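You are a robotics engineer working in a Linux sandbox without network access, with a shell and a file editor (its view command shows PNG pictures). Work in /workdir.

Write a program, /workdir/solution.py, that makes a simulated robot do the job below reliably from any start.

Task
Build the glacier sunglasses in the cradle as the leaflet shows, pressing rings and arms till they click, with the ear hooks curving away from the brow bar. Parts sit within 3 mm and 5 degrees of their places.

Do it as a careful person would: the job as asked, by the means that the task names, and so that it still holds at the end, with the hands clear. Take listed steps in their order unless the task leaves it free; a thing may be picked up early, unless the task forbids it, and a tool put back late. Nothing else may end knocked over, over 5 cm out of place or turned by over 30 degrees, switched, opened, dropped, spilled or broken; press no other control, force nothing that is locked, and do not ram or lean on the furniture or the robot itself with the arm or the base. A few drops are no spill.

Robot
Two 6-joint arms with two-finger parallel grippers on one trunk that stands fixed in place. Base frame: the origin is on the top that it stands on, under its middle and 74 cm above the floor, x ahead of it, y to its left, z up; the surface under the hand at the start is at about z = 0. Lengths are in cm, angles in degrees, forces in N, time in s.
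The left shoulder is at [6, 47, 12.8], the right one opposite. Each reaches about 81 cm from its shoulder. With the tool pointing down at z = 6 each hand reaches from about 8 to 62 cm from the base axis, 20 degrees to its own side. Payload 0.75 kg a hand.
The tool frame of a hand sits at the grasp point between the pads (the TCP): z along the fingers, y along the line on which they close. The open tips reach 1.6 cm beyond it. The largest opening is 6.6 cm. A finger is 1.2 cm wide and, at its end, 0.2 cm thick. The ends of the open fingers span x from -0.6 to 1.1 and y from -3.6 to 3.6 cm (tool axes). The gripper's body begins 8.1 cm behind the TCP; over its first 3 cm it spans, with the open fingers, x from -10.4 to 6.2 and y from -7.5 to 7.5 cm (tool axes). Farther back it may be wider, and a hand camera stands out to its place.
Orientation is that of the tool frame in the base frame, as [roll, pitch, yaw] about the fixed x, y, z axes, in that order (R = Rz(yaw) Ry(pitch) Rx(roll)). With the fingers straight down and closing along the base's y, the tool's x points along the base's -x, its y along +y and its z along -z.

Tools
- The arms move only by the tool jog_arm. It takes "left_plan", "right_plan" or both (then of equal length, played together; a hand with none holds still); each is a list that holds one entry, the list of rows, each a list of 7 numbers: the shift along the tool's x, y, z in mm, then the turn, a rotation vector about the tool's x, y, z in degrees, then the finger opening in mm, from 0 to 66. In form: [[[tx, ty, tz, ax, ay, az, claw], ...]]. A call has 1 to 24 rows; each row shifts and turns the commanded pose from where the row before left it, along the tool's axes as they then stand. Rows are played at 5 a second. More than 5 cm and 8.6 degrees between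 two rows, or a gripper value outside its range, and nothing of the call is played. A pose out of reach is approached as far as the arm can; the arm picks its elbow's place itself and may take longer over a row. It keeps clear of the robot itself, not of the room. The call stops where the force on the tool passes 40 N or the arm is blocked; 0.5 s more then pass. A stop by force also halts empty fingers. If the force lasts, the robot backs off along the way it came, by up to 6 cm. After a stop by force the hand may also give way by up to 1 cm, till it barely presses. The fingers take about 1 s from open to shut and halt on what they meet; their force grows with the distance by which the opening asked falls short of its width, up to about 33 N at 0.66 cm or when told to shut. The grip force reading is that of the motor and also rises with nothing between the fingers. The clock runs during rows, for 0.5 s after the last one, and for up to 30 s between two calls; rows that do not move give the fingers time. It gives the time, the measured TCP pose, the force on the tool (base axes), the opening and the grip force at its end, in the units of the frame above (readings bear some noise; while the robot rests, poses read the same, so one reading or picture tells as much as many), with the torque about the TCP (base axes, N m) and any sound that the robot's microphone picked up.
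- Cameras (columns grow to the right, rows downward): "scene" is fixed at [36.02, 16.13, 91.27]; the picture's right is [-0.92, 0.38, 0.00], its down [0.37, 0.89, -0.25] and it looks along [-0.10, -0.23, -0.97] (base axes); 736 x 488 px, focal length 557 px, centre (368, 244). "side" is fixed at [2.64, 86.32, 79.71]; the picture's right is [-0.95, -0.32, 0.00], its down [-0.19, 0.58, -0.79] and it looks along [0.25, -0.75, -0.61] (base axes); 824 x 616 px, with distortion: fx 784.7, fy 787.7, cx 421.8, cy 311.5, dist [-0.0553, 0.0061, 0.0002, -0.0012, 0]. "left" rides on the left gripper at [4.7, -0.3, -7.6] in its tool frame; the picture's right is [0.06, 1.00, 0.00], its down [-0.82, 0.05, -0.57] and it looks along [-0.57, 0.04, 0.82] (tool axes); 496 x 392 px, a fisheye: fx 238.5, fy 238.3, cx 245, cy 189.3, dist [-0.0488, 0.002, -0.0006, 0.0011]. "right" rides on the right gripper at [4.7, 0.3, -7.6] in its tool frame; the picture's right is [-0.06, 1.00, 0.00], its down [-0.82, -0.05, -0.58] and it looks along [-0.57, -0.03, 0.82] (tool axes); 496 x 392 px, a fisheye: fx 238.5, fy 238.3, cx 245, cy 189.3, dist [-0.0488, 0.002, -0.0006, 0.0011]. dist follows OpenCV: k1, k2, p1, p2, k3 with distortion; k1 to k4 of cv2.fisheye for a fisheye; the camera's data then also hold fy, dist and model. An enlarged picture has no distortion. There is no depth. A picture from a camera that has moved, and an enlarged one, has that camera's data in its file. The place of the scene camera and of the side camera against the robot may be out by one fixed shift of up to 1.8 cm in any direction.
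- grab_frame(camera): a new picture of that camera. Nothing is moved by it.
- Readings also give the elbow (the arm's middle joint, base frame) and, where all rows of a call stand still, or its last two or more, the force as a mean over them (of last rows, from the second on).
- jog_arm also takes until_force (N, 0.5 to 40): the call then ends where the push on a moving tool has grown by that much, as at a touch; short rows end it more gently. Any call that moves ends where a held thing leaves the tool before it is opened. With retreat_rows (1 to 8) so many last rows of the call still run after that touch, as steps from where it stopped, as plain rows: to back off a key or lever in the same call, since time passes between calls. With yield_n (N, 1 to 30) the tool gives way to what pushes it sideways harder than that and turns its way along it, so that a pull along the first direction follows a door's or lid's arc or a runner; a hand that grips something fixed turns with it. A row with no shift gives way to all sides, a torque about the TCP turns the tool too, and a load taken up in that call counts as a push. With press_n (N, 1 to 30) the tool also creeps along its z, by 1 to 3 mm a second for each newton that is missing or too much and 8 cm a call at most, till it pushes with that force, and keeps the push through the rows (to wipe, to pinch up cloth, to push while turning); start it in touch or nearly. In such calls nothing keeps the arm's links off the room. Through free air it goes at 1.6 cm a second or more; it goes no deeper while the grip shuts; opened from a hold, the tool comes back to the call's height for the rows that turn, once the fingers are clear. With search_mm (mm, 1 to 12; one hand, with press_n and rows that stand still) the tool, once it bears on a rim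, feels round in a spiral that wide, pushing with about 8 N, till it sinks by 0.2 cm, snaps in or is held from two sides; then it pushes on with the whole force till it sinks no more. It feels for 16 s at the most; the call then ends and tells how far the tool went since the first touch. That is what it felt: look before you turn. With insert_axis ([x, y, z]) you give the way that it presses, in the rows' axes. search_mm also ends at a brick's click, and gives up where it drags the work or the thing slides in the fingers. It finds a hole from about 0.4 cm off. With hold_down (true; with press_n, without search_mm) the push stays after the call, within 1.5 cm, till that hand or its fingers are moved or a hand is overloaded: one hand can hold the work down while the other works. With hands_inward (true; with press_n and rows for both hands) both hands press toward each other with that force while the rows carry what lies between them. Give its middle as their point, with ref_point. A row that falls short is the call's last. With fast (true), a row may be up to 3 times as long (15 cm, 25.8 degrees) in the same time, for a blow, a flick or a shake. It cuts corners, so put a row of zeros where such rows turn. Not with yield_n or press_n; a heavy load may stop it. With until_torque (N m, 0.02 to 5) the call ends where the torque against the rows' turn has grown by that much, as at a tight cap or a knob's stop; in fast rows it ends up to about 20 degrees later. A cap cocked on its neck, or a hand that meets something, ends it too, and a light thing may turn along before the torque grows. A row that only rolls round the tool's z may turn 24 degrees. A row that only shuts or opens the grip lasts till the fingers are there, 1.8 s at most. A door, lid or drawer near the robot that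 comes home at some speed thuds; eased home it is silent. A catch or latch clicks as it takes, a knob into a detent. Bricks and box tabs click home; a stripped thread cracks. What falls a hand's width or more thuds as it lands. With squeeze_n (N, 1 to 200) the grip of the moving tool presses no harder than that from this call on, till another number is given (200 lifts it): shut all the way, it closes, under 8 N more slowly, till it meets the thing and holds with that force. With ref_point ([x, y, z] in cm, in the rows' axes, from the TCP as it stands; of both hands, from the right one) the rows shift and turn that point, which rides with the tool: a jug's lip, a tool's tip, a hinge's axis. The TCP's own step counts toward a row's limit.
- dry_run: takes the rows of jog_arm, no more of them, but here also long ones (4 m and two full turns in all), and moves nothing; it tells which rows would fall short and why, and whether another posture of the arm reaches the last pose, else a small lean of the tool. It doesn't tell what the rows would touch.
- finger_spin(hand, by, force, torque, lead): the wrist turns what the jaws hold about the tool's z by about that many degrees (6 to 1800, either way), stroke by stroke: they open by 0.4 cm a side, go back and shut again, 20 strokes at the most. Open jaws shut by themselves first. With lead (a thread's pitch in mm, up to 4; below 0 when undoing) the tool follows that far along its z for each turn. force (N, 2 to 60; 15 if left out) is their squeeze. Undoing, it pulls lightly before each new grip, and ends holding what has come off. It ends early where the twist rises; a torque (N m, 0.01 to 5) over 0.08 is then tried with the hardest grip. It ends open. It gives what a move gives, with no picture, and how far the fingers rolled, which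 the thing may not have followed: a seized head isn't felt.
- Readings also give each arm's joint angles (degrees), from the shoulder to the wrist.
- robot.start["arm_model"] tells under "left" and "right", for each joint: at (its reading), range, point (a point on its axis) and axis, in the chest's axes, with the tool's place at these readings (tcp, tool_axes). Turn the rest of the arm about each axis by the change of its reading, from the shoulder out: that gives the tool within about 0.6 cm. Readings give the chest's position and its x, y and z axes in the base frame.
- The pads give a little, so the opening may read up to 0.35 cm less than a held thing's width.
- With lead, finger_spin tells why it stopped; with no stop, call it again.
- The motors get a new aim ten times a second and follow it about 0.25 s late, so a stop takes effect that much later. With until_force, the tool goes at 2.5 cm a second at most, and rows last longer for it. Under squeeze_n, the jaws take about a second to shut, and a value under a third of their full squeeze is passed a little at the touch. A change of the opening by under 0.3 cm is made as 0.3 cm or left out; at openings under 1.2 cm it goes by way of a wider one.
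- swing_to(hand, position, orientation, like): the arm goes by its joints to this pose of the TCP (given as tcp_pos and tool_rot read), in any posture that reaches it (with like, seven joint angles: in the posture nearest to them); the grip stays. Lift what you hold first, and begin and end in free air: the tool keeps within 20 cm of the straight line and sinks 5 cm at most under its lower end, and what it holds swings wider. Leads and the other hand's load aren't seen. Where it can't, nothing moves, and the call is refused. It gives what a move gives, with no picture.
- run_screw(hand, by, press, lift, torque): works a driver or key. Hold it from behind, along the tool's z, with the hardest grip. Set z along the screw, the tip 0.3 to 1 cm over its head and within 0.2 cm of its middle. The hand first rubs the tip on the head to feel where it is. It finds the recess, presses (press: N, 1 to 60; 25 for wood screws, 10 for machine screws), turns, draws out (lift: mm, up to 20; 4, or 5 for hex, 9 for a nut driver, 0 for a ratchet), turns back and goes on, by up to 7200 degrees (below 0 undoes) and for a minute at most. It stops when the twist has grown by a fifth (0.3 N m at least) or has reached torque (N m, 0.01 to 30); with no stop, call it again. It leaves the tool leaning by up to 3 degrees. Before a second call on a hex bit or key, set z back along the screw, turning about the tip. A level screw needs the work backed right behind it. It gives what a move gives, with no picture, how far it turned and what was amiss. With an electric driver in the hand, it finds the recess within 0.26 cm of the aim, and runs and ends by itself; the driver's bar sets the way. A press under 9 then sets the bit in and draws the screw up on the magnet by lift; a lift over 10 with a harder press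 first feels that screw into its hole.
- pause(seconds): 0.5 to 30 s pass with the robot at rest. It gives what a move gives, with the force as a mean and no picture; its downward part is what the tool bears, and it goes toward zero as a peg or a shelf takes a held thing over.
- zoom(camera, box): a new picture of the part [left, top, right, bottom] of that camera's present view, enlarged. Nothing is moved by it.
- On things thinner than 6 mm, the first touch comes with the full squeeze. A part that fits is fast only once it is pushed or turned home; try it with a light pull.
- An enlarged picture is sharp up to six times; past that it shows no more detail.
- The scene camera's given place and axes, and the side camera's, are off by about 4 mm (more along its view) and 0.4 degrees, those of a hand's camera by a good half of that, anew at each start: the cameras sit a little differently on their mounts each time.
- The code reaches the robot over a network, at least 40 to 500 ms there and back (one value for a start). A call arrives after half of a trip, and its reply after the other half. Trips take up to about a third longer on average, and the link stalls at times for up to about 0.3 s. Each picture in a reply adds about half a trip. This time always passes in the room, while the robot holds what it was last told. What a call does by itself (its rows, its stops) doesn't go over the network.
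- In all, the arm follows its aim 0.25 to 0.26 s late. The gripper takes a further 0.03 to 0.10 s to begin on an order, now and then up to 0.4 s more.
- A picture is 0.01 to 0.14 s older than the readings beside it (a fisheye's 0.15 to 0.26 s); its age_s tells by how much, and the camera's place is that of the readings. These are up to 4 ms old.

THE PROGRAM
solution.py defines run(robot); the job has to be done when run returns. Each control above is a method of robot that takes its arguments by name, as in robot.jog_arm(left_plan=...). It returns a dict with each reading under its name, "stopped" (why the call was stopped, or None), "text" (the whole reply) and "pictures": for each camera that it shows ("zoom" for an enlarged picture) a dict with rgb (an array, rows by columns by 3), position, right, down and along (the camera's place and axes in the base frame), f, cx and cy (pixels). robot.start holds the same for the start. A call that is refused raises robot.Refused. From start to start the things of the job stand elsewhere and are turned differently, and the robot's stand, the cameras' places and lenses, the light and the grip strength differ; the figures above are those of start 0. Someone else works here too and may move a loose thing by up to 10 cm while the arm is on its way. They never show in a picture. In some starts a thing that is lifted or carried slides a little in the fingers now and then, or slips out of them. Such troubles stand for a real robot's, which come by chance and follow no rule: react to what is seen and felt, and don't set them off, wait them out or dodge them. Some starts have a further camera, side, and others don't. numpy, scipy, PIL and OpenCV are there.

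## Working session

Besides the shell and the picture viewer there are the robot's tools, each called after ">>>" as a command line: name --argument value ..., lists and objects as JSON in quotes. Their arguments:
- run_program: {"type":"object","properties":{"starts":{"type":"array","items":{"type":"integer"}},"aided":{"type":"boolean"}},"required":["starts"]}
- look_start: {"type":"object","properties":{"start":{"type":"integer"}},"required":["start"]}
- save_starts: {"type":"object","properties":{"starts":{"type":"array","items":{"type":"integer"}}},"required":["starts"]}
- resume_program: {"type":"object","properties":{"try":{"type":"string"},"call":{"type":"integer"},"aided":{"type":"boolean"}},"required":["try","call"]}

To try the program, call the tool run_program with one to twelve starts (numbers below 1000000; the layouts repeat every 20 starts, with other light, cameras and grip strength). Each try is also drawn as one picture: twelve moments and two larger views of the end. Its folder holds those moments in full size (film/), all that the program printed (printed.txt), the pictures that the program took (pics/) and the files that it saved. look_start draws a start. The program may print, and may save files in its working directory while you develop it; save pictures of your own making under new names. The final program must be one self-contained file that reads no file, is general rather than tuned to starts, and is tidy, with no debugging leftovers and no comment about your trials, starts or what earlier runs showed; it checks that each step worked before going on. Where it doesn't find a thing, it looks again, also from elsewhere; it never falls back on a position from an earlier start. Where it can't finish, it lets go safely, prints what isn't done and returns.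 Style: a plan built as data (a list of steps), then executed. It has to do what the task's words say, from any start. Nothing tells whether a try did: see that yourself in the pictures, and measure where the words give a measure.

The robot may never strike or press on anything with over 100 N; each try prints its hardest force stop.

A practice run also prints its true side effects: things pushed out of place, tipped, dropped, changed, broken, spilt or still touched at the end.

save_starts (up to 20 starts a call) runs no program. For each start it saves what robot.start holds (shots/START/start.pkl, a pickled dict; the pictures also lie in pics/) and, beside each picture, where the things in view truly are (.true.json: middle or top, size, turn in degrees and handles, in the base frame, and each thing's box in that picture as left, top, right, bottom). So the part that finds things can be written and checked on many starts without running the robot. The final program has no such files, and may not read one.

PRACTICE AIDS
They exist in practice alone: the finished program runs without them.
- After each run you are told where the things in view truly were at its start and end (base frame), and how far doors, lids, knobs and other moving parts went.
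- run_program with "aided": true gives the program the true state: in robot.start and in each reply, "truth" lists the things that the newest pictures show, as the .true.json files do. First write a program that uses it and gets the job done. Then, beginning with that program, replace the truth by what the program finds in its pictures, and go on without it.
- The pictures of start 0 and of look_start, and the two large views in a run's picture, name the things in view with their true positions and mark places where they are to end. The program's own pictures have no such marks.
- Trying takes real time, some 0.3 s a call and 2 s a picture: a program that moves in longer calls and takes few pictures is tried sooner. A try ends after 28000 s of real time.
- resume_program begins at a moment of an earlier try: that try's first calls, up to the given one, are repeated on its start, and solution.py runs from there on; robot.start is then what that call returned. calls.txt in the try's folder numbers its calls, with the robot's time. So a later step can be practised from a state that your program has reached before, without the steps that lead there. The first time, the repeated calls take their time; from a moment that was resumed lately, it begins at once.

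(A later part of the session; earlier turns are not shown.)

View /workdir/pics/p.png

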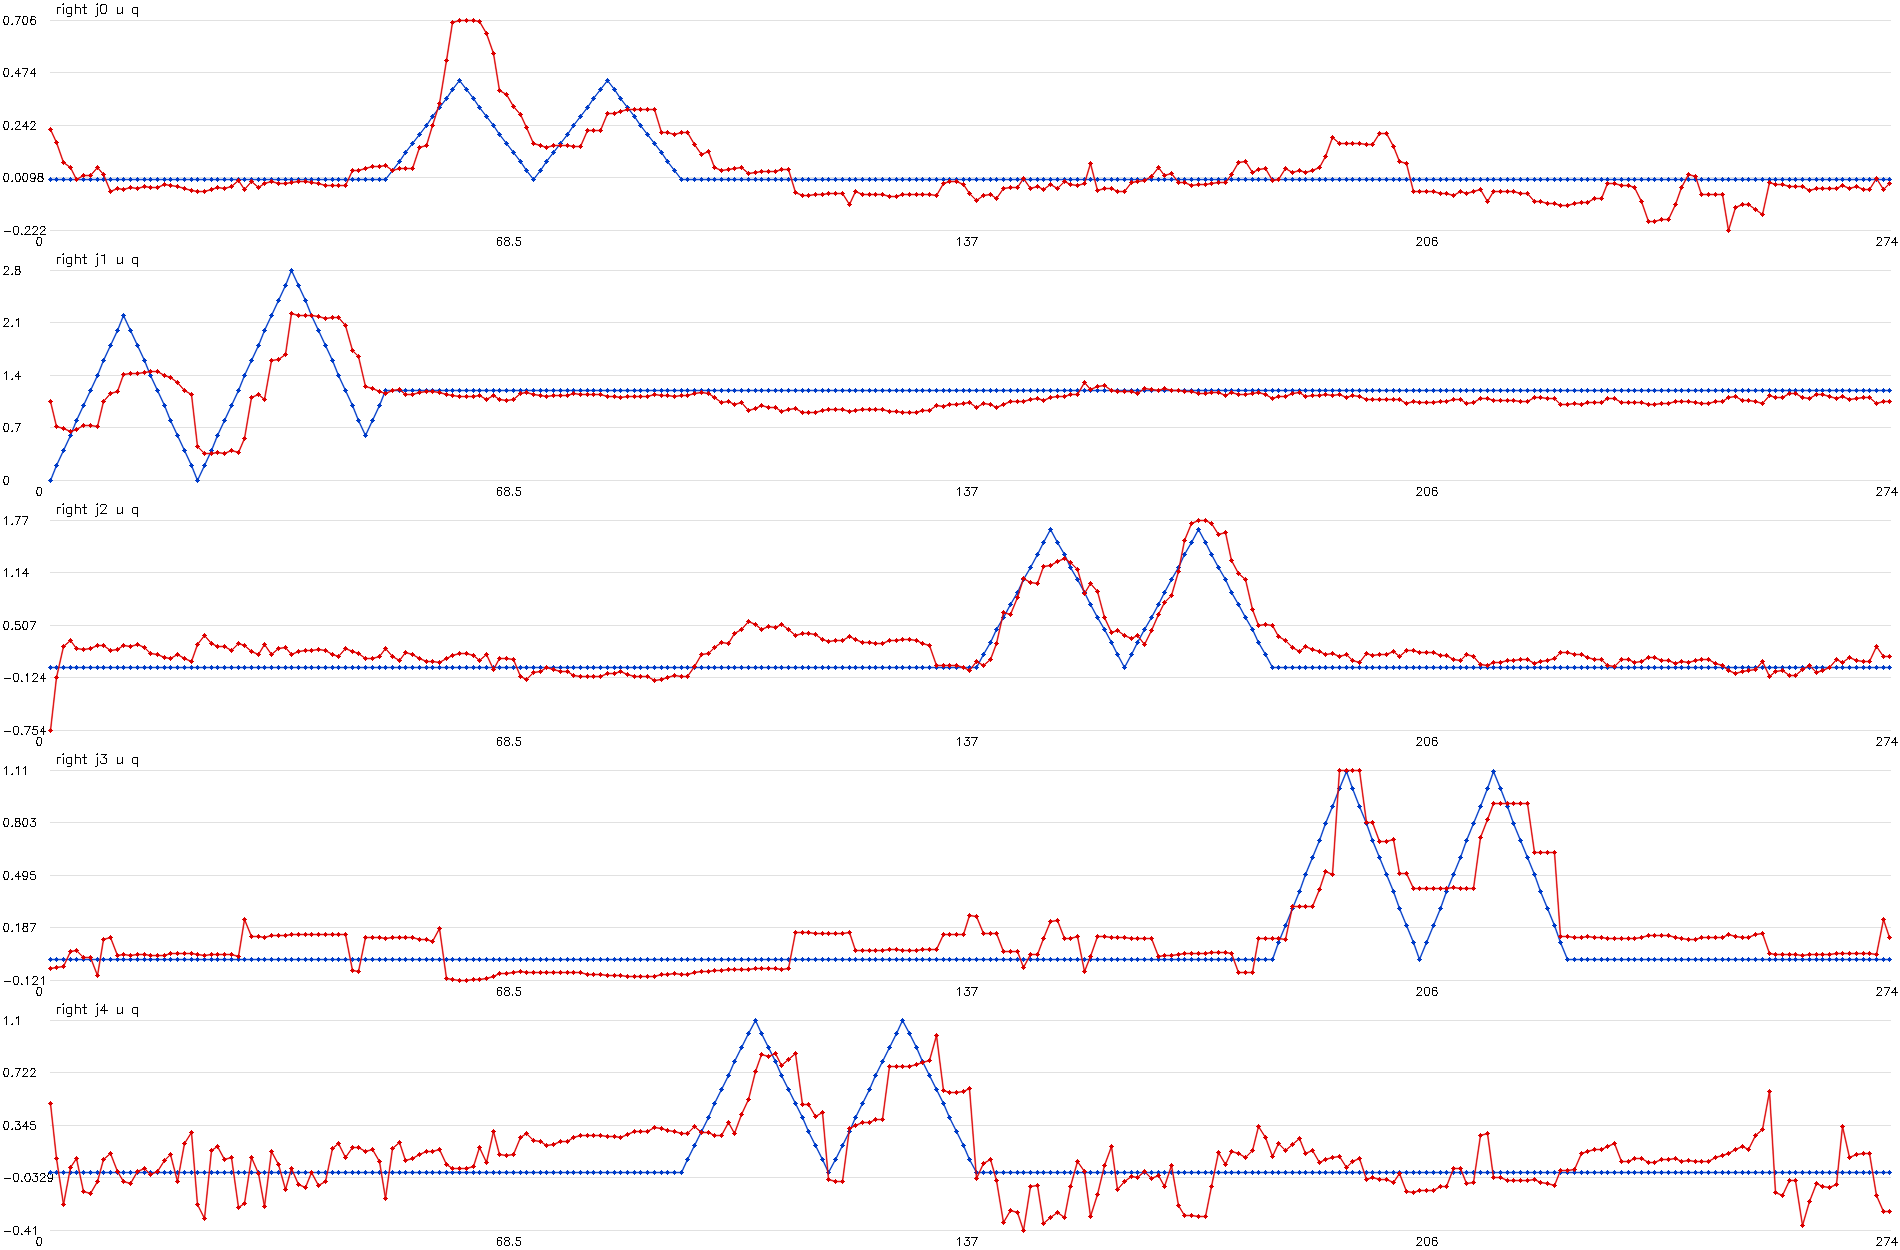

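```bash
cd /workdir && ls && wc -l src/*.py *.py
```

```text
D1.json
an1.py
an2.py
an3.py
an4.py
an5.py
an6.py
an7.py
an8.py
build.py
cal1.pkl
calib.py
calib2.py
dev.py
dump.py
exp1.py
exp_ctrl.py
exp_ctrl2.py
fake.py
fv.py
lib0.py
models_p.py
mont.py
ortho.py
pics
plot.py
poses9.pkl
runs
shots
solution.py
src
start0
t1.py
tail_dev.py
trace.py
   197 src/a_geometry.py
    88 src/b_shapes.py
   231 src/c_vision.py
    82 src/d_chain.py
   159 src/e_hand.py
    76 src/f_scene.py
    94 src/g_motion.py
    89 src/h_grasps.py
    93 src/kin0.py
    17 an1.py
    18 an2.py
    15 an3.py
    10 an4.py
    18 an5.py
     8 an6.py
    22 an7.py
     4 an8.py
     5 build.py
    27 calib.py
    54 calib2.py
    33 dev.py
    12 dump.py
    66 exp1.py
    53 exp_ctrl.py
    31 exp_ctrl2.py
    36 fake.py
     6 fv.py
    43 lib0.py
    48 models_p.py
    14 mont.py
    17 ortho.py
    22 plot.py
   310 solution.py
    14 t1.py
    53 tail_dev.py
    11 trace.py
  2076 total
```

```bash
cd /workdir && cat src/a_geometry.py src/b_shapes.py
```

```text
import itertools
import re
from dataclasses import dataclass, field

import cv2
import numpy as np
from scipy.linalg import block_diag
from scipy.spatial import ConvexHull
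from scipy.spatial.transform import Rotation

# ---------------------------------------------------------------------------
# Poses (4 x 4 matrices; lengths in cm)
# ---------------------------------------------------------------------------

X, Y, Z = np.eye(3)


def pose(p=(0, 0, 0), R=None):
    T = np.eye(4)
    T[:3, 3] = p
    if R is not None:
        T[:3, :3] = R
    return T


def inv(T):
    return pose(-T[:3, :3].T @ T[:3, 3], T[:3, :3].T)


def apply(T, P):
    return np.asarray(P, float) @ T[:3, :3].T + T[:3, 3]


def rot(v):
    return cv2.Rodrigues(np.array(v, float))[0]


def rotvec(R):
    v = np.array([R[2, 1] - R[1, 2], R[0, 2] - R[2, 0], R[1, 0] - R[0, 1]]) / 2
    sine, cosine = np.sqrt(v @ v), (R[0, 0] + R[1, 1] + R[2, 2] - 1) / 2
    if cosine < -0.99:
        return Rotation.from_matrix(R).as_rotvec()
    return v * np.arctan2(sine, cosine) / max(sine, 1e-12)


def turn(axis, degrees):
    return rot(np.radians(degrees) * np.asarray(axis, float))


def twist(d):
    """The pose that shifts by d[:3] and turns by the rotation vector d[3:]."""
    return pose(d[:3], rot(d[3:]))


def untwist(T):
    return np.r_[T[:3, 3], rotvec(T[:3, :3])]


def adjoint(T):
    """The matrix that takes a small twist in the frame T to the frame that T is given in."""
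    R = T[:3, :3]
    return np.block([[R, np.cross(T[:3, 3], R.T).T], [np.zeros((3, 3)), R]])


def shifted(T, d):
    return pose(d) @ T


def unit(v):
    v = np.asarray(v, float)
    return v / np.maximum(np.linalg.norm(v, axis=-1, keepdims=True), 1e-12)


def nearest_rotation(M):
    u, _, v = np.linalg.svd(M)
    return u @ v


def angle_between(a, b):
    return np.degrees(np.arccos(np.clip(unit(a) @ unit(b), -1, 1)))


def gap(A, B):
    """Distance (cm) and angle (degrees) between two poses."""
    d = untwist(inv(A) @ B)
    return np.linalg.norm(d[:3]), np.degrees(np.linalg.norm(d[3:]))


def blend(A, B, s):
    return pose(A[:3, 3] + s * (B[:3, 3] - A[:3, 3]),
                rot(s * rotvec(B[:3, :3] @ A[:3, :3].T)) @ A[:3, :3])


def tool_axes(yaw, tilt=0.0):
    """Fingers down, then leaning by tilt toward the compass direction yaw."""
    return turn(Z, yaw) @ turn(Y, -tilt) @ np.diag([-1.0, 1.0, -1.0])


# ---------------------------------------------------------------------------
# Shapes: unions of convex pieces
# ---------------------------------------------------------------------------

class Shape:
    """A rigid shape made of convex pieces, each given as (corner points, material)."""

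    def __init__(self, pieces, grain=0.2):
        self.corners = np.vstack([v for v, _ in pieces])
        self.material = np.array([MATERIALS.index(m) for _, m in pieces])
        self.low = np.array([v.min(0) for v, _ in pieces])
        self.high = np.array([v.max(0) for v, _ in pieces])
        self.centre = (self.low + self.high) / 2
        self.radius = np.array([np.linalg.norm(v - c, axis=1).max()
                                for (v, _), c in zip(pieces, self.centre)])
        planes, edges, normals, first = [], [], [], 0
        for k, (v, _) in enumerate(pieces):
            hull = ConvexHull(v)
            eq = hull.equations
            planes.append(eq[np.unique(eq.round(5) + 0.0, axis=0, return_index=True)[1]])
            for i, (face, neighbours) in enumerate(zip(hull.simplices, hull.neighbors)):
                for n, j in enumerate(neighbours):
                    if j > i and eq[i, :3] @ eq[j, :3] < 0.99995:
                        edges.append([*(np.delete(face, n) + first), k])
                        normals.append([eq[i, :3], eq[j, :3]])
            first += len(v)
        most = max(map(len, planes))
        self.planes = np.array([np.resize(p, (most, 4)) for p in planes])
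        self.edges, self.normals = np.array(edges), np.array(normals)
        self.middle = (self.corners.min(0) + self.corners.max(0)) / 2
        self.half = np.ptp(self.corners, axis=0) / 2
        lines = [np.linspace(a, b, 2 + int(np.linalg.norm(b - a) / grain))
                 for a, b in self.corners[self.edges[:, :2]]]
        points = np.vstack([self.corners] + lines)
        self.points = points[np.unique((points / grain).round(), axis=0, return_index=True)[1]]

    def cast(self, eye, rays):
        """Distance to the first hit of each ray, and the piece that is hit."""
        to = self.centre - eye
        along = rays @ to.T
        near = (to ** 2).sum(1) - along ** 2 < self.radius ** 2
        ray, piece = np.nonzero(near & (along > -self.radius))
        planes = self.planes[piece]
        slope = np.einsum('nkj,nj->nk', planes[..., :3], rays[ray])
        slope[np.abs(slope) < 1e-12] = 1e-12
        t = -(planes[..., :3] @ eye + planes[..., 3]) / slope
        enter = np.where(slope < 0, t, -np.inf).max(1, initial=-np.inf)
        hit = (enter < np.where(slope > 0, t, np.inf).min(1, initial=np.inf)) & (enter > 0)
        order = np.flatnonzero(hit)[np.argsort(-enter[hit])]
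        depth, which = np.full(len(rays), np.inf), np.zeros(len(rays), int)
        depth[ray[order]], which[ray[order]] = enter[order], piece[order]
        return depth, which

    def distance(self, P, within=3.0):
        """Rough distance of each point from the shape, negative inside, at most within."""
        out = np.full(len(P), float(within))
        near = np.flatnonzero((np.abs(P - self.middle) < self.half + within).all(1))
        if len(near):
            outside = (np.maximum(P[near, None] - self.high, self.low - P[near, None])).max(2)
            point, piece = np.nonzero(outside < within)
            planes = self.planes[piece]
            d = np.einsum('nkj,nj->nk', planes[..., :3], P[near[point]]) + planes[..., 3]
            np.minimum.at(out, near[point], np.maximum(d.max(1), outside[point, piece]))
        return out

    def outline(self, eye):
        """Edges that part a face turned toward the eye from one turned away."""
        facing = np.einsum('nkj,nj->nk', self.normals, eye - self.corners[self.edges[:, 0]]) > 0
        return self.edges[facing[:, 0] != facing[:, 1]]


def section(z, wide_x, wide_y, corner=0.0, at=(0, 0)):
    """A level rectangle, with rounded corners if a corner radius is given."""
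    arc = [(0, 0)] if corner == 0 else [(0, 1), (0.293, 0.293), (1, 0)]
    return np.array([(at[0] + sx * (wide_x / 2 - a * corner), at[1] + sy * (wide_y / 2 - b * corner), z)
                     for sx in (-1, 1) for sy in (-1, 1) for a, b in arc])


def box(z0, z1, wide_x, wide_y, corner=0.0, at=(0, 0)):
    return np.vstack([section(z, wide_x, wide_y, corner, at) for z in (z0, z1)])


def circle(z, radius, at=(0, 0), n=40):
    a = np.arange(n) * 2 * np.pi / n
    radius *= 1 + (np.pi / n) ** 2 / 3
    return np.c_[at[0] + radius * np.cos(a), at[1] + radius * np.sin(a), np.full(n, z)]


def disc(z0, z1, radius, at=(0, 0), n=40):
    return np.vstack([circle(z, radius, at, n) for z in (z0, z1)])


def tube(z0, z1, inner, outer, at=(0, 0), n=36):
    rims = np.array([circle(z, r, at, n) for z in (z0, z1) for r in (inner, outer)])
    return [np.vstack([rims[:, i - 1], rims[:, i]]) for i in range(n)]


def of(material, *pieces):
    return [(np.asarray(p, float), material) for p in pieces]
# ---------------------------------------------------------------------------
# What the things look like. The world's frame lies under the cradle's middle,
# with x toward the brow bar's side; each part's frame is upright when it is built in.
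# ---------------------------------------------------------------------------

COLOURS = {'room': (135, 133, 122), 'table': (135, 133, 122), 'wood': (150, 115, 72), 'mat': (180, 184, 172),
           'steel': (75, 75, 73), 'yellow': (150, 118, 14), 'glass': (8, 8, 8), 'grey': (42, 41, 40),
           'brown': (62, 32, 14), 'red': (100, 20, 14), 'finger': (26, 24, 21), 'paper': (175, 168, 155)}
SHADE = {'steel': 0.35, 'mat': 0.15, 'glass': 0.4, 'room': 0.4, 'paper': 0.2, 'table': 0.25}
MATERIALS = list(COLOURS)
BOTH = (1, -1)

BOARD_TOP, MAT_TOP = 0.6, 2.6
RIM_Y, RIM_TOP, LIP_TOP = 3.6, 0.6, 0.2
SOCKET_X, SOCKET_Y, SOCKET_TOP = 0.8, 7.05, 1.2
ARM_LENGTH = 11.5
FINGERTIP = 1.6


def board_shape():
    cradle = np.vstack([section(BOARD_TOP, 9, 18, 0.2), section(2.3, 9, 18, 0.2),
                        section(2.44, 8.88, 17.88, 0.14), section(2.5, 8.6, 17.6)])
    pins = [np.vstack([disc(MAT_TOP, 2.95, 0.3, at, 12), circle(3.2, 0.15, at, 12)])
            for at in itertools.product((2.45, -2.45), (5.52, -5.52))]
    return Shape(
        of('wood', box(0, BOARD_TOP, 20, 54, at=(2.5, 0)),
           *[box(BOARD_TOP, 3.1, 2.0, 1.6, 0.1, (9.7, 3 * s)) for s in BOTH],
           *[disc(BOARD_TOP, 1.6, 2.2, (-2, y), 20) for y in (-13.5, -22.5)],
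           *[box(BOARD_TOP, 1.4, 0.8, 0.6, at=(9.1, y)) for y in (-20, -24.5)],
           *[box(BOARD_TOP, 1.9, 0.8, 0.35, at=(8.5, y)) for y in (-10, -15)],
           *[box(BOARD_TOP, 1.5, 6.6, 0.7, at=(8.5, y)) for y in (13, 20)])
        + of('steel', cradle, *pins, *[disc(BOARD_TOP, 1.8, 1.4, (-2, y), 20) for y in (12.5, 21.5)])
        + of('mat', box(2.5, MAT_TOP, 8, 17)), grain=0.3)


def frame_shape():
    pieces = [box(0, 0.5, 0.66, 2.2, at=(0.74, 0)), box(0, 0.33, 0.28, 4.4, at=(2.31, 0))]
    for s in BOTH:
        pieces += tube(LIP_TOP, RIM_TOP - 0.04, 2.35, 2.75, (0, s * RIM_Y))
        pieces += tube(0, LIP_TOP, 2.08, 2.74, (0, s * RIM_Y))
        pieces += [box(0, SOCKET_TOP, 1.5, 1.0, 0.19, (SOCKET_X, s * SOCKET_Y)),
                   box(0.1, 0.6, 0.8, 0.5, at=(SOCKET_X, s * 6.35))]
    return Shape(of('yellow', *pieces))


def arm_shape():
    blade = np.vstack([box(0, 8.59, 0.89, 0.39, 0.08), section(9.37, 0.43, 0.23, 0.06)])
    tip = np.vstack([box(9.37, ARM_LENGTH - 0.15, 0.4, 0.2, 0.04), section(ARM_LENGTH, 0.22, 0.08)])
    return Shape(of('yellow', blade) + of('steel', tip))


def shield_shape():
    wings = [(s * x, y, z) for s in BOTH for y in (0.1, -0.1) for x, z in ((2.15, 0), (2.15, 1.03), (0.7, 2.79))]
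    return Shape(of('brown', box(0, 3.0, 1.39, 0.9, 0.17), wings))


def hook_shape():
    bend = [circle(0, 0.33 - 0.1 * a / 90, n=10) @ turn(Y, -a).T + (-2.19, 0, 1.98) + 2.19 * turn(Y, -a) @ X
            for a in range(0, 91, 15)]
    return Shape(of('red', box(0, 2.14, 0.86, 0.65, 0.17), *map(np.vstack, zip(bend, bend[1:]))))


def finger_shape(side):
    """A finger in the tool's frame, with its pad at y = 0."""
    wedge = [(x, y, FINGERTIP) for x in (-0.45, 0.6) for y in (0, 0.15)]
    wedge += [(1.72, 0.52, -3.9), (1.72, 2.38, -3.9)] + [(x, y, -5.8) for x in (-2.82, 1.6) for y in (0.69, 2.54)]
    knuckle = [(x, y, z) for y in (0.6, 2.56)
               for x, z in ((1.6, -3.9), (2.35, -4.45), (2.6, -5.1), (2.4, -5.7), (1.8, -6.15), (0, -5))]
    root = box(-8.1, -5.7, 4.7, 1.9, at=(-0.48, 1.62))
    return Shape(of('finger', *[np.array(p) * (1, side, 1) for p in (wedge, knuckle, root)]), grain=0.3)


def palm_shape():
    """The gripper's body with its rail, its cameras and the wrist."""
    return Shape(of('finger', box(-11.2, -8.1, 5.6, 15, at=(-0.4, 0)), box(-10.5, -7.5, 4, 2.8, at=(4.3, 0)),
                    box(-13.5, -8.1, 5.5, 5, at=(-8.2, 0)), box(-14, -10.5, 7, 4, at=(-4.5, 0)),
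                    box(-23, -11, 6.5, 7.5)), grain=0.8)


SHAPES = {
    'board': board_shape(), 'frame': frame_shape(), 'arm': arm_shape(), 'shield': shield_shape(),
    'hook': hook_shape(), 'lens': Shape(of('glass', disc(0, 0.2, 2.25, n=48))),
    'ring': Shape(of('grey', *tube(0.33, 0.5, 2.05, 2.64), *tube(0, 0.33, 2.07, 2.28))),
    'table': Shape(of('table', box(-2, 0, 80, 150)), grain=50),
    'leaflet': Shape(of('paper', np.vstack([section(0, 20, 56, at=(26, 0)), section(27, 1, 56, at=(35, 0))])), grain=3),
    'finger+': finger_shape(1), 'finger-': finger_shape(-1), 'palm': palm_shape(),
    'forearm': Shape(of('finger', box(-33, 0, 6, 6)), grain=2),
}
```

```bash
cd /workdir && cat src/c_vision.py
```

```text
# ---------------------------------------------------------------------------
# Seeing: fit the outlines of the shapes to the edges in the pictures
# ---------------------------------------------------------------------------

DARK = 12.0            # added to colours before their logarithm is taken
MODEL_ERROR = 0.012    # cm by which a true edge may lie off a shape's edge


@dataclass(eq=False)
class Body:
    """A shape at a pose, given in the frame of its parent, with the covariance of that pose."""
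    name: str
    shape: Shape = None
    local: np.ndarray = field(default_factory=pose)
    parent: 'Body' = None
    matched: bool = True
    doubt: np.ndarray = field(default_factory=lambda: 1e-8 * np.eye(6))

    @property
    def T(self):
        return self.local if self.parent is None else self.parent.T @ self.local

    @property
    def middle(self):
        return apply(self.T, self.shape.middle)

    def put(self, T, parent=None):
        self.parent = parent
        self.local = T if parent is None else inv(parent.T) @ T

    def lineage(self):
        return [self] + ([] if self.parent is None else self.parent.lineage())

    def loosen(self, shift, degrees, frame=None, afresh=False):
        """Allow for unseen motion along and about the axes of a frame (the world's, by default)."""
        sigma = np.r_[np.broadcast_to(shift, 3), np.radians(np.broadcast_to(degrees, 3))]
        A = adjoint(inv(self.T) @ (pose(self.T[:3, 3]) if frame is None else frame)) * sigma
        self.doubt = A @ A.T + (0 if afresh else self.doubt)


class Shot:
    """A picture, taken by a camera that is a Body (x right, y down, z ahead)."""

    def __init__(self, picture, camera):
        self.camera = camera
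        self.rgb = picture['rgb'].astype(np.float32)
        self.size = np.array(self.rgb.shape[1::-1])
        self.f = np.array([picture['f'], picture.get('fy', picture['f'])])
        self.centre = np.array([picture['cx'], picture['cy']]) - 0.5
        self.fisheye = picture['dist'] if picture.get('model') == 'fisheye' else None

    def bend(self, a):
        return a * np.polyval([*self.fisheye[::-1], 1], a * a)

    def project(self, P):
        """Pixels of points that are given in the camera's frame."""
        if self.fisheye is None:
            return self.centre + self.f * P[..., :2] / np.maximum(P[..., 2:], 1e-3)
        r = np.maximum(np.linalg.norm(P[..., :2], axis=-1, keepdims=True), 1e-9)
        return self.centre + self.f * P[..., :2] / r * self.bend(np.minimum(np.arctan2(r, P[..., 2:]), 1.5))

    def rays(self, uv):
        """Unit rays of pixels, in the camera's frame."""
        xy = (uv - self.centre) / self.f
        if self.fisheye is None:
            return unit(np.concatenate([xy, np.ones_like(xy[..., :1])], axis=-1))
        table = np.linspace(0, 1.5, 300)
        a = np.interp(np.linalg.norm(xy, axis=-1, keepdims=True), self.bend(table), table)
        return np.concatenate([unit(xy) * np.sin(a), np.cos(a)], axis=-1)

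    def pixels(self, P):
        return self.project(apply(inv(self.camera.T), P))

    def shows(self, uv, margin=3):
        inside = ((uv > margin) & (uv < self.size - 1 - margin)).all(-1)
        if self.fisheye is not None:
            inside &= np.linalg.norm(uv - self.centre, axis=-1) < self.size[0] / 2 - 5 - margin
        return inside

    def colours(self, uv):
        uv = uv.astype(np.float32)
        return cv2.remap(self.rgb, uv[..., 0], uv[..., 1], cv2.INTER_LINEAR, borderMode=cv2.BORDER_REPLICATE)

    def cast(self, bodies, uv):
        """What the pixels should show: distance, number of the body, and material."""
        rays, C = self.rays(uv), self.camera.T
        depth, number = np.full(len(uv), np.inf), np.full(len(uv), -1)
        material = np.full(len(uv), MATERIALS.index('room'))
        for k, body in enumerate(bodies):
            V = inv(body.T) @ C
            d, piece = body.shape.cast(V[:3, 3], rays @ V[:3, :3].T)
            nearer = d < depth
            depth[nearer], number[nearer] = d[nearer], k
            material[nearer] = body.shape.material[piece[nearer]]
        return depth, number, material


def edge_weights():
    """For each pair of materials, weights on log colour that make their step about 1."""
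    logs = np.log(np.array([COLOURS[m] for m in MATERIALS]) + DARK)
    shade = np.array([SHADE.get(m, 0.3) for m in MATERIALS])
    weights = np.zeros((len(logs), len(logs), 3))
    for a, b in itertools.permutations(range(len(logs)), 2):
        step = logs[a] - logs[b]
        w = np.linalg.solve(0.012 * np.eye(3) + shade[a] ** 2 + shade[b] ** 2, step)
        if w @ step > 2.0:
            weights[a, b] = w / (w @ step)
    return weights


EDGE_WEIGHTS = edge_weights()


def outline_samples(shot, body, bodies, spacing):
    """Points on the visible outline of a body, with the colour step expected across each."""
    shape, V = body.shape, inv(shot.camera.T) @ body.T
    edges = shape.outline(inv(V)[:3, 3])
    A, B = (apply(V, shape.corners[edges[:, i]]) for i in (0, 1))
    sweep = np.arccos(np.clip((unit(A) * unit(B)).sum(1), -1, 1))
    wanted = np.minimum(sweep * shot.f[0] / spacing, 400)
    count = np.diff(np.floor(np.cumsum(np.r_[0.5, wanted]))).astype(int)
    e = np.repeat(np.arange(len(edges)), count)
    s = (np.arange(len(e)) - np.repeat(np.cumsum(count) - count, count) + 0.5) / count[e]
    P = A[e] + s[:, None] * (B - A)[e]
    uv = shot.project(P)
    keep = shot.shows(uv, 5) & (P[:, 2] > 0.5)
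    e, s, P, uv = e[keep], s[keep], P[keep], uv[keep]
    along = unit(shot.project(P + 0.01 * unit(B - A)[e]) - uv)
    normal = np.c_[along[:, 1], -along[:, 0]]
    inward = shot.project(P + 0.01 * unit(apply(V, shape.centre[edges[e, 2]]) - P)) - uv
    normal *= np.where((normal * inward).sum(1) > 0, -1, 1)[:, None]
    probes = uv + np.array([-2.0, -0.1, 0.1, 2.5])[:, None, None] * normal
    depth, number, material = (a.reshape(4, -1) for a in shot.cast(bodies, probes.reshape(-1, 2)))
    weights = EDGE_WEIGHTS[material[1], material[2]]
    keep = ((number[1] == bodies.index(body)) & (depth[1] > np.linalg.norm(P, axis=1) - 0.6)
            & (material[1] == shape.material[edges[e, 2]]) & (material[0] == material[1])
            & (material[2] == material[3]) & weights.any(1))
    return dict(P=apply(inv(V), P[keep]), normal=normal[keep], weights=weights[keep],
                edge=edges[e[keep]], s=s[keep], pair=material[1:3, keep].T)


def find_edges(shot, uv, normal, weights, reach):
    """Offset (px) along each normal of the best matching edge within reach; nan where none is."""
    n = int(np.ceil(reach.max())) + 4
    t = np.arange(-n, n + 1)
    along = np.c_[-normal[:, 1], normal[:, 0]]
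    line = uv[:, None] + t[:, None] * normal[:, None]
    colour = sum(shot.colours(line + k * along[:, None]) for k in (-2, -1, 0, 1, 2)) / 5
    level = np.einsum('ntc,nc->nt', np.log(colour + DARK), weights)
    step = (level[:, :-4] + level[:, 1:-3] - level[:, 3:-1] - level[:, 4:]) / 2
    t = t[2:-2]
    peak = np.zeros(step.shape, bool)
    peak[:, 1:-1] = (step[:, 1:-1] >= step[:, :-2]) & (step[:, 1:-1] > step[:, 2:]) & (step[:, 1:-1] > 0.2)
    peak &= (np.abs(t) <= reach[:, None] + 0.5) & shot.shows(line[:, 2:-2])
    score = np.where(peak, np.minimum(step, 0.8) * np.exp(-0.7 * (t / reach[:, None]) ** 2), 0)
    best = np.clip(score.argmax(1), 2, len(t) - 3)
    window = colour[np.arange(len(uv))[:, None], best[:, None] + np.arange(-2, 7).clip(-1, 5)[1:-1]]
    rise = np.diff(window, axis=1)
    rise = np.maximum(np.einsum('ntc,nc->nt', rise, window[:, -2] - window[:, 1]), 0) ** 2
    offset = t[best] + (rise @ (np.arange(6) - 2.5)) / np.maximum(rise.sum(1), 1e-9)
    return np.where(score.max(1) > 0, offset, np.nan)


def residual_rows(shot, body, samples, free):
    """Pixels of the samples, and how their offsets change with the free poses and with place."""
    P = apply(body.T, samples['P'])
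    uv = shot.pixels(P)
    slope = np.einsum('knj,nj->nk', shot.pixels(P + 1e-3 * np.eye(3)[:, None]) - uv, samples['normal']) * 1e3
    J = np.zeros((len(P), 6 * len(free)))
    moved, seeing = body.lineage(), shot.camera.lineage()
    for k, other in enumerate(free):
        sign = (other in moved) - (other in seeing)
        if sign:
            T = other.T
            J[:, 6 * k:6 * k + 6] = sign * np.c_[slope @ T[:3, :3], np.cross(P - T[:3, 3], slope) @ T[:3, :3]]
    return uv, J, slope


@dataclass
class Fit:
    """The outcome of a fit: for each body, how many samples were looked for and were found."""
    sought: dict
    found: dict
    detail: list

    def share(self, body):
        return self.found.get(body, 0) / max(self.sought.get(body, 0), 1)

    def sees(self, body, share=0.6, least=15):
        return self.found.get(body, 0) >= least and self.share(body) >= share


def fit(shots, bodies, free, rounds=7, spacing=9):
    """Move the free bodies, within their doubts, till the outlines lie on the pictures' edges."""
    before = [body.local for body in free]
    doubt = block_diag(*[body.doubt for body in free])
    prior, d = np.linalg.inv(doubt), np.zeros(len(doubt))
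    for stage in range(rounds):
        if stage in (0, 2, rounds - 2):
            groups = [(shot, body, outline_samples(shot, body, bodies, spacing))
                      for shot in shots for body in bodies if body.matched]
            groups = [group for group in groups if len(group[2]['P'])]
        targets = []
        for shot, body, samples in groups:
            uv, J, slope = residual_rows(shot, body, samples, free)
            floor = np.hypot(0.45, MODEL_ERROR * np.linalg.norm(slope, axis=1))
            reach = np.clip(2.5 * np.sqrt(((J @ doubt) * J).sum(1)), 2 + 2 * floor, 70)
            offset = find_edges(shot, uv, samples['normal'], samples['weights'], reach)
            targets.append(((uv * samples['normal']).sum(1) + offset, floor, reach))
        for narrow in (0.5, 0.2, 0.08):
            H, g, detail = prior.copy(), -prior @ d, []
            for (shot, body, samples), (target, floor, reach) in zip(groups, targets):
                uv, J, _ = residual_rows(shot, body, samples, free)
                miss = np.nan_to_num(target - (uv * samples['normal']).sum(1), nan=1e3)
                scale = np.maximum(floor, narrow * reach)
                w = (1 + (miss / scale / 2) ** 2) ** -2 / scale ** 2 / 4
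                H += J.T @ (w[:, None] * J)
                g += J.T @ (w * miss)
                detail.append((shot, body, samples, uv, miss, floor))
            d = d + np.linalg.solve(H, g)
            for body, T, step in zip(free, before, d.reshape(-1, 6)):
                body.local = T @ twist(step)
        after = np.linalg.inv(H)
        doubt = 0.25 * doubt + after
    for k, body in enumerate(free):
        body.doubt = after[6 * k:6 * k + 6, 6 * k:6 * k + 6]
    sought, found = {}, {}
    for _, body, _, _, miss, floor in detail:
        sought[body] = sought.get(body, 0) + len(miss)
        found[body] = found.get(body, 0) + int((np.abs(miss) < 2.5 * floor).sum())
    return Fit(sought, found, detail)
```

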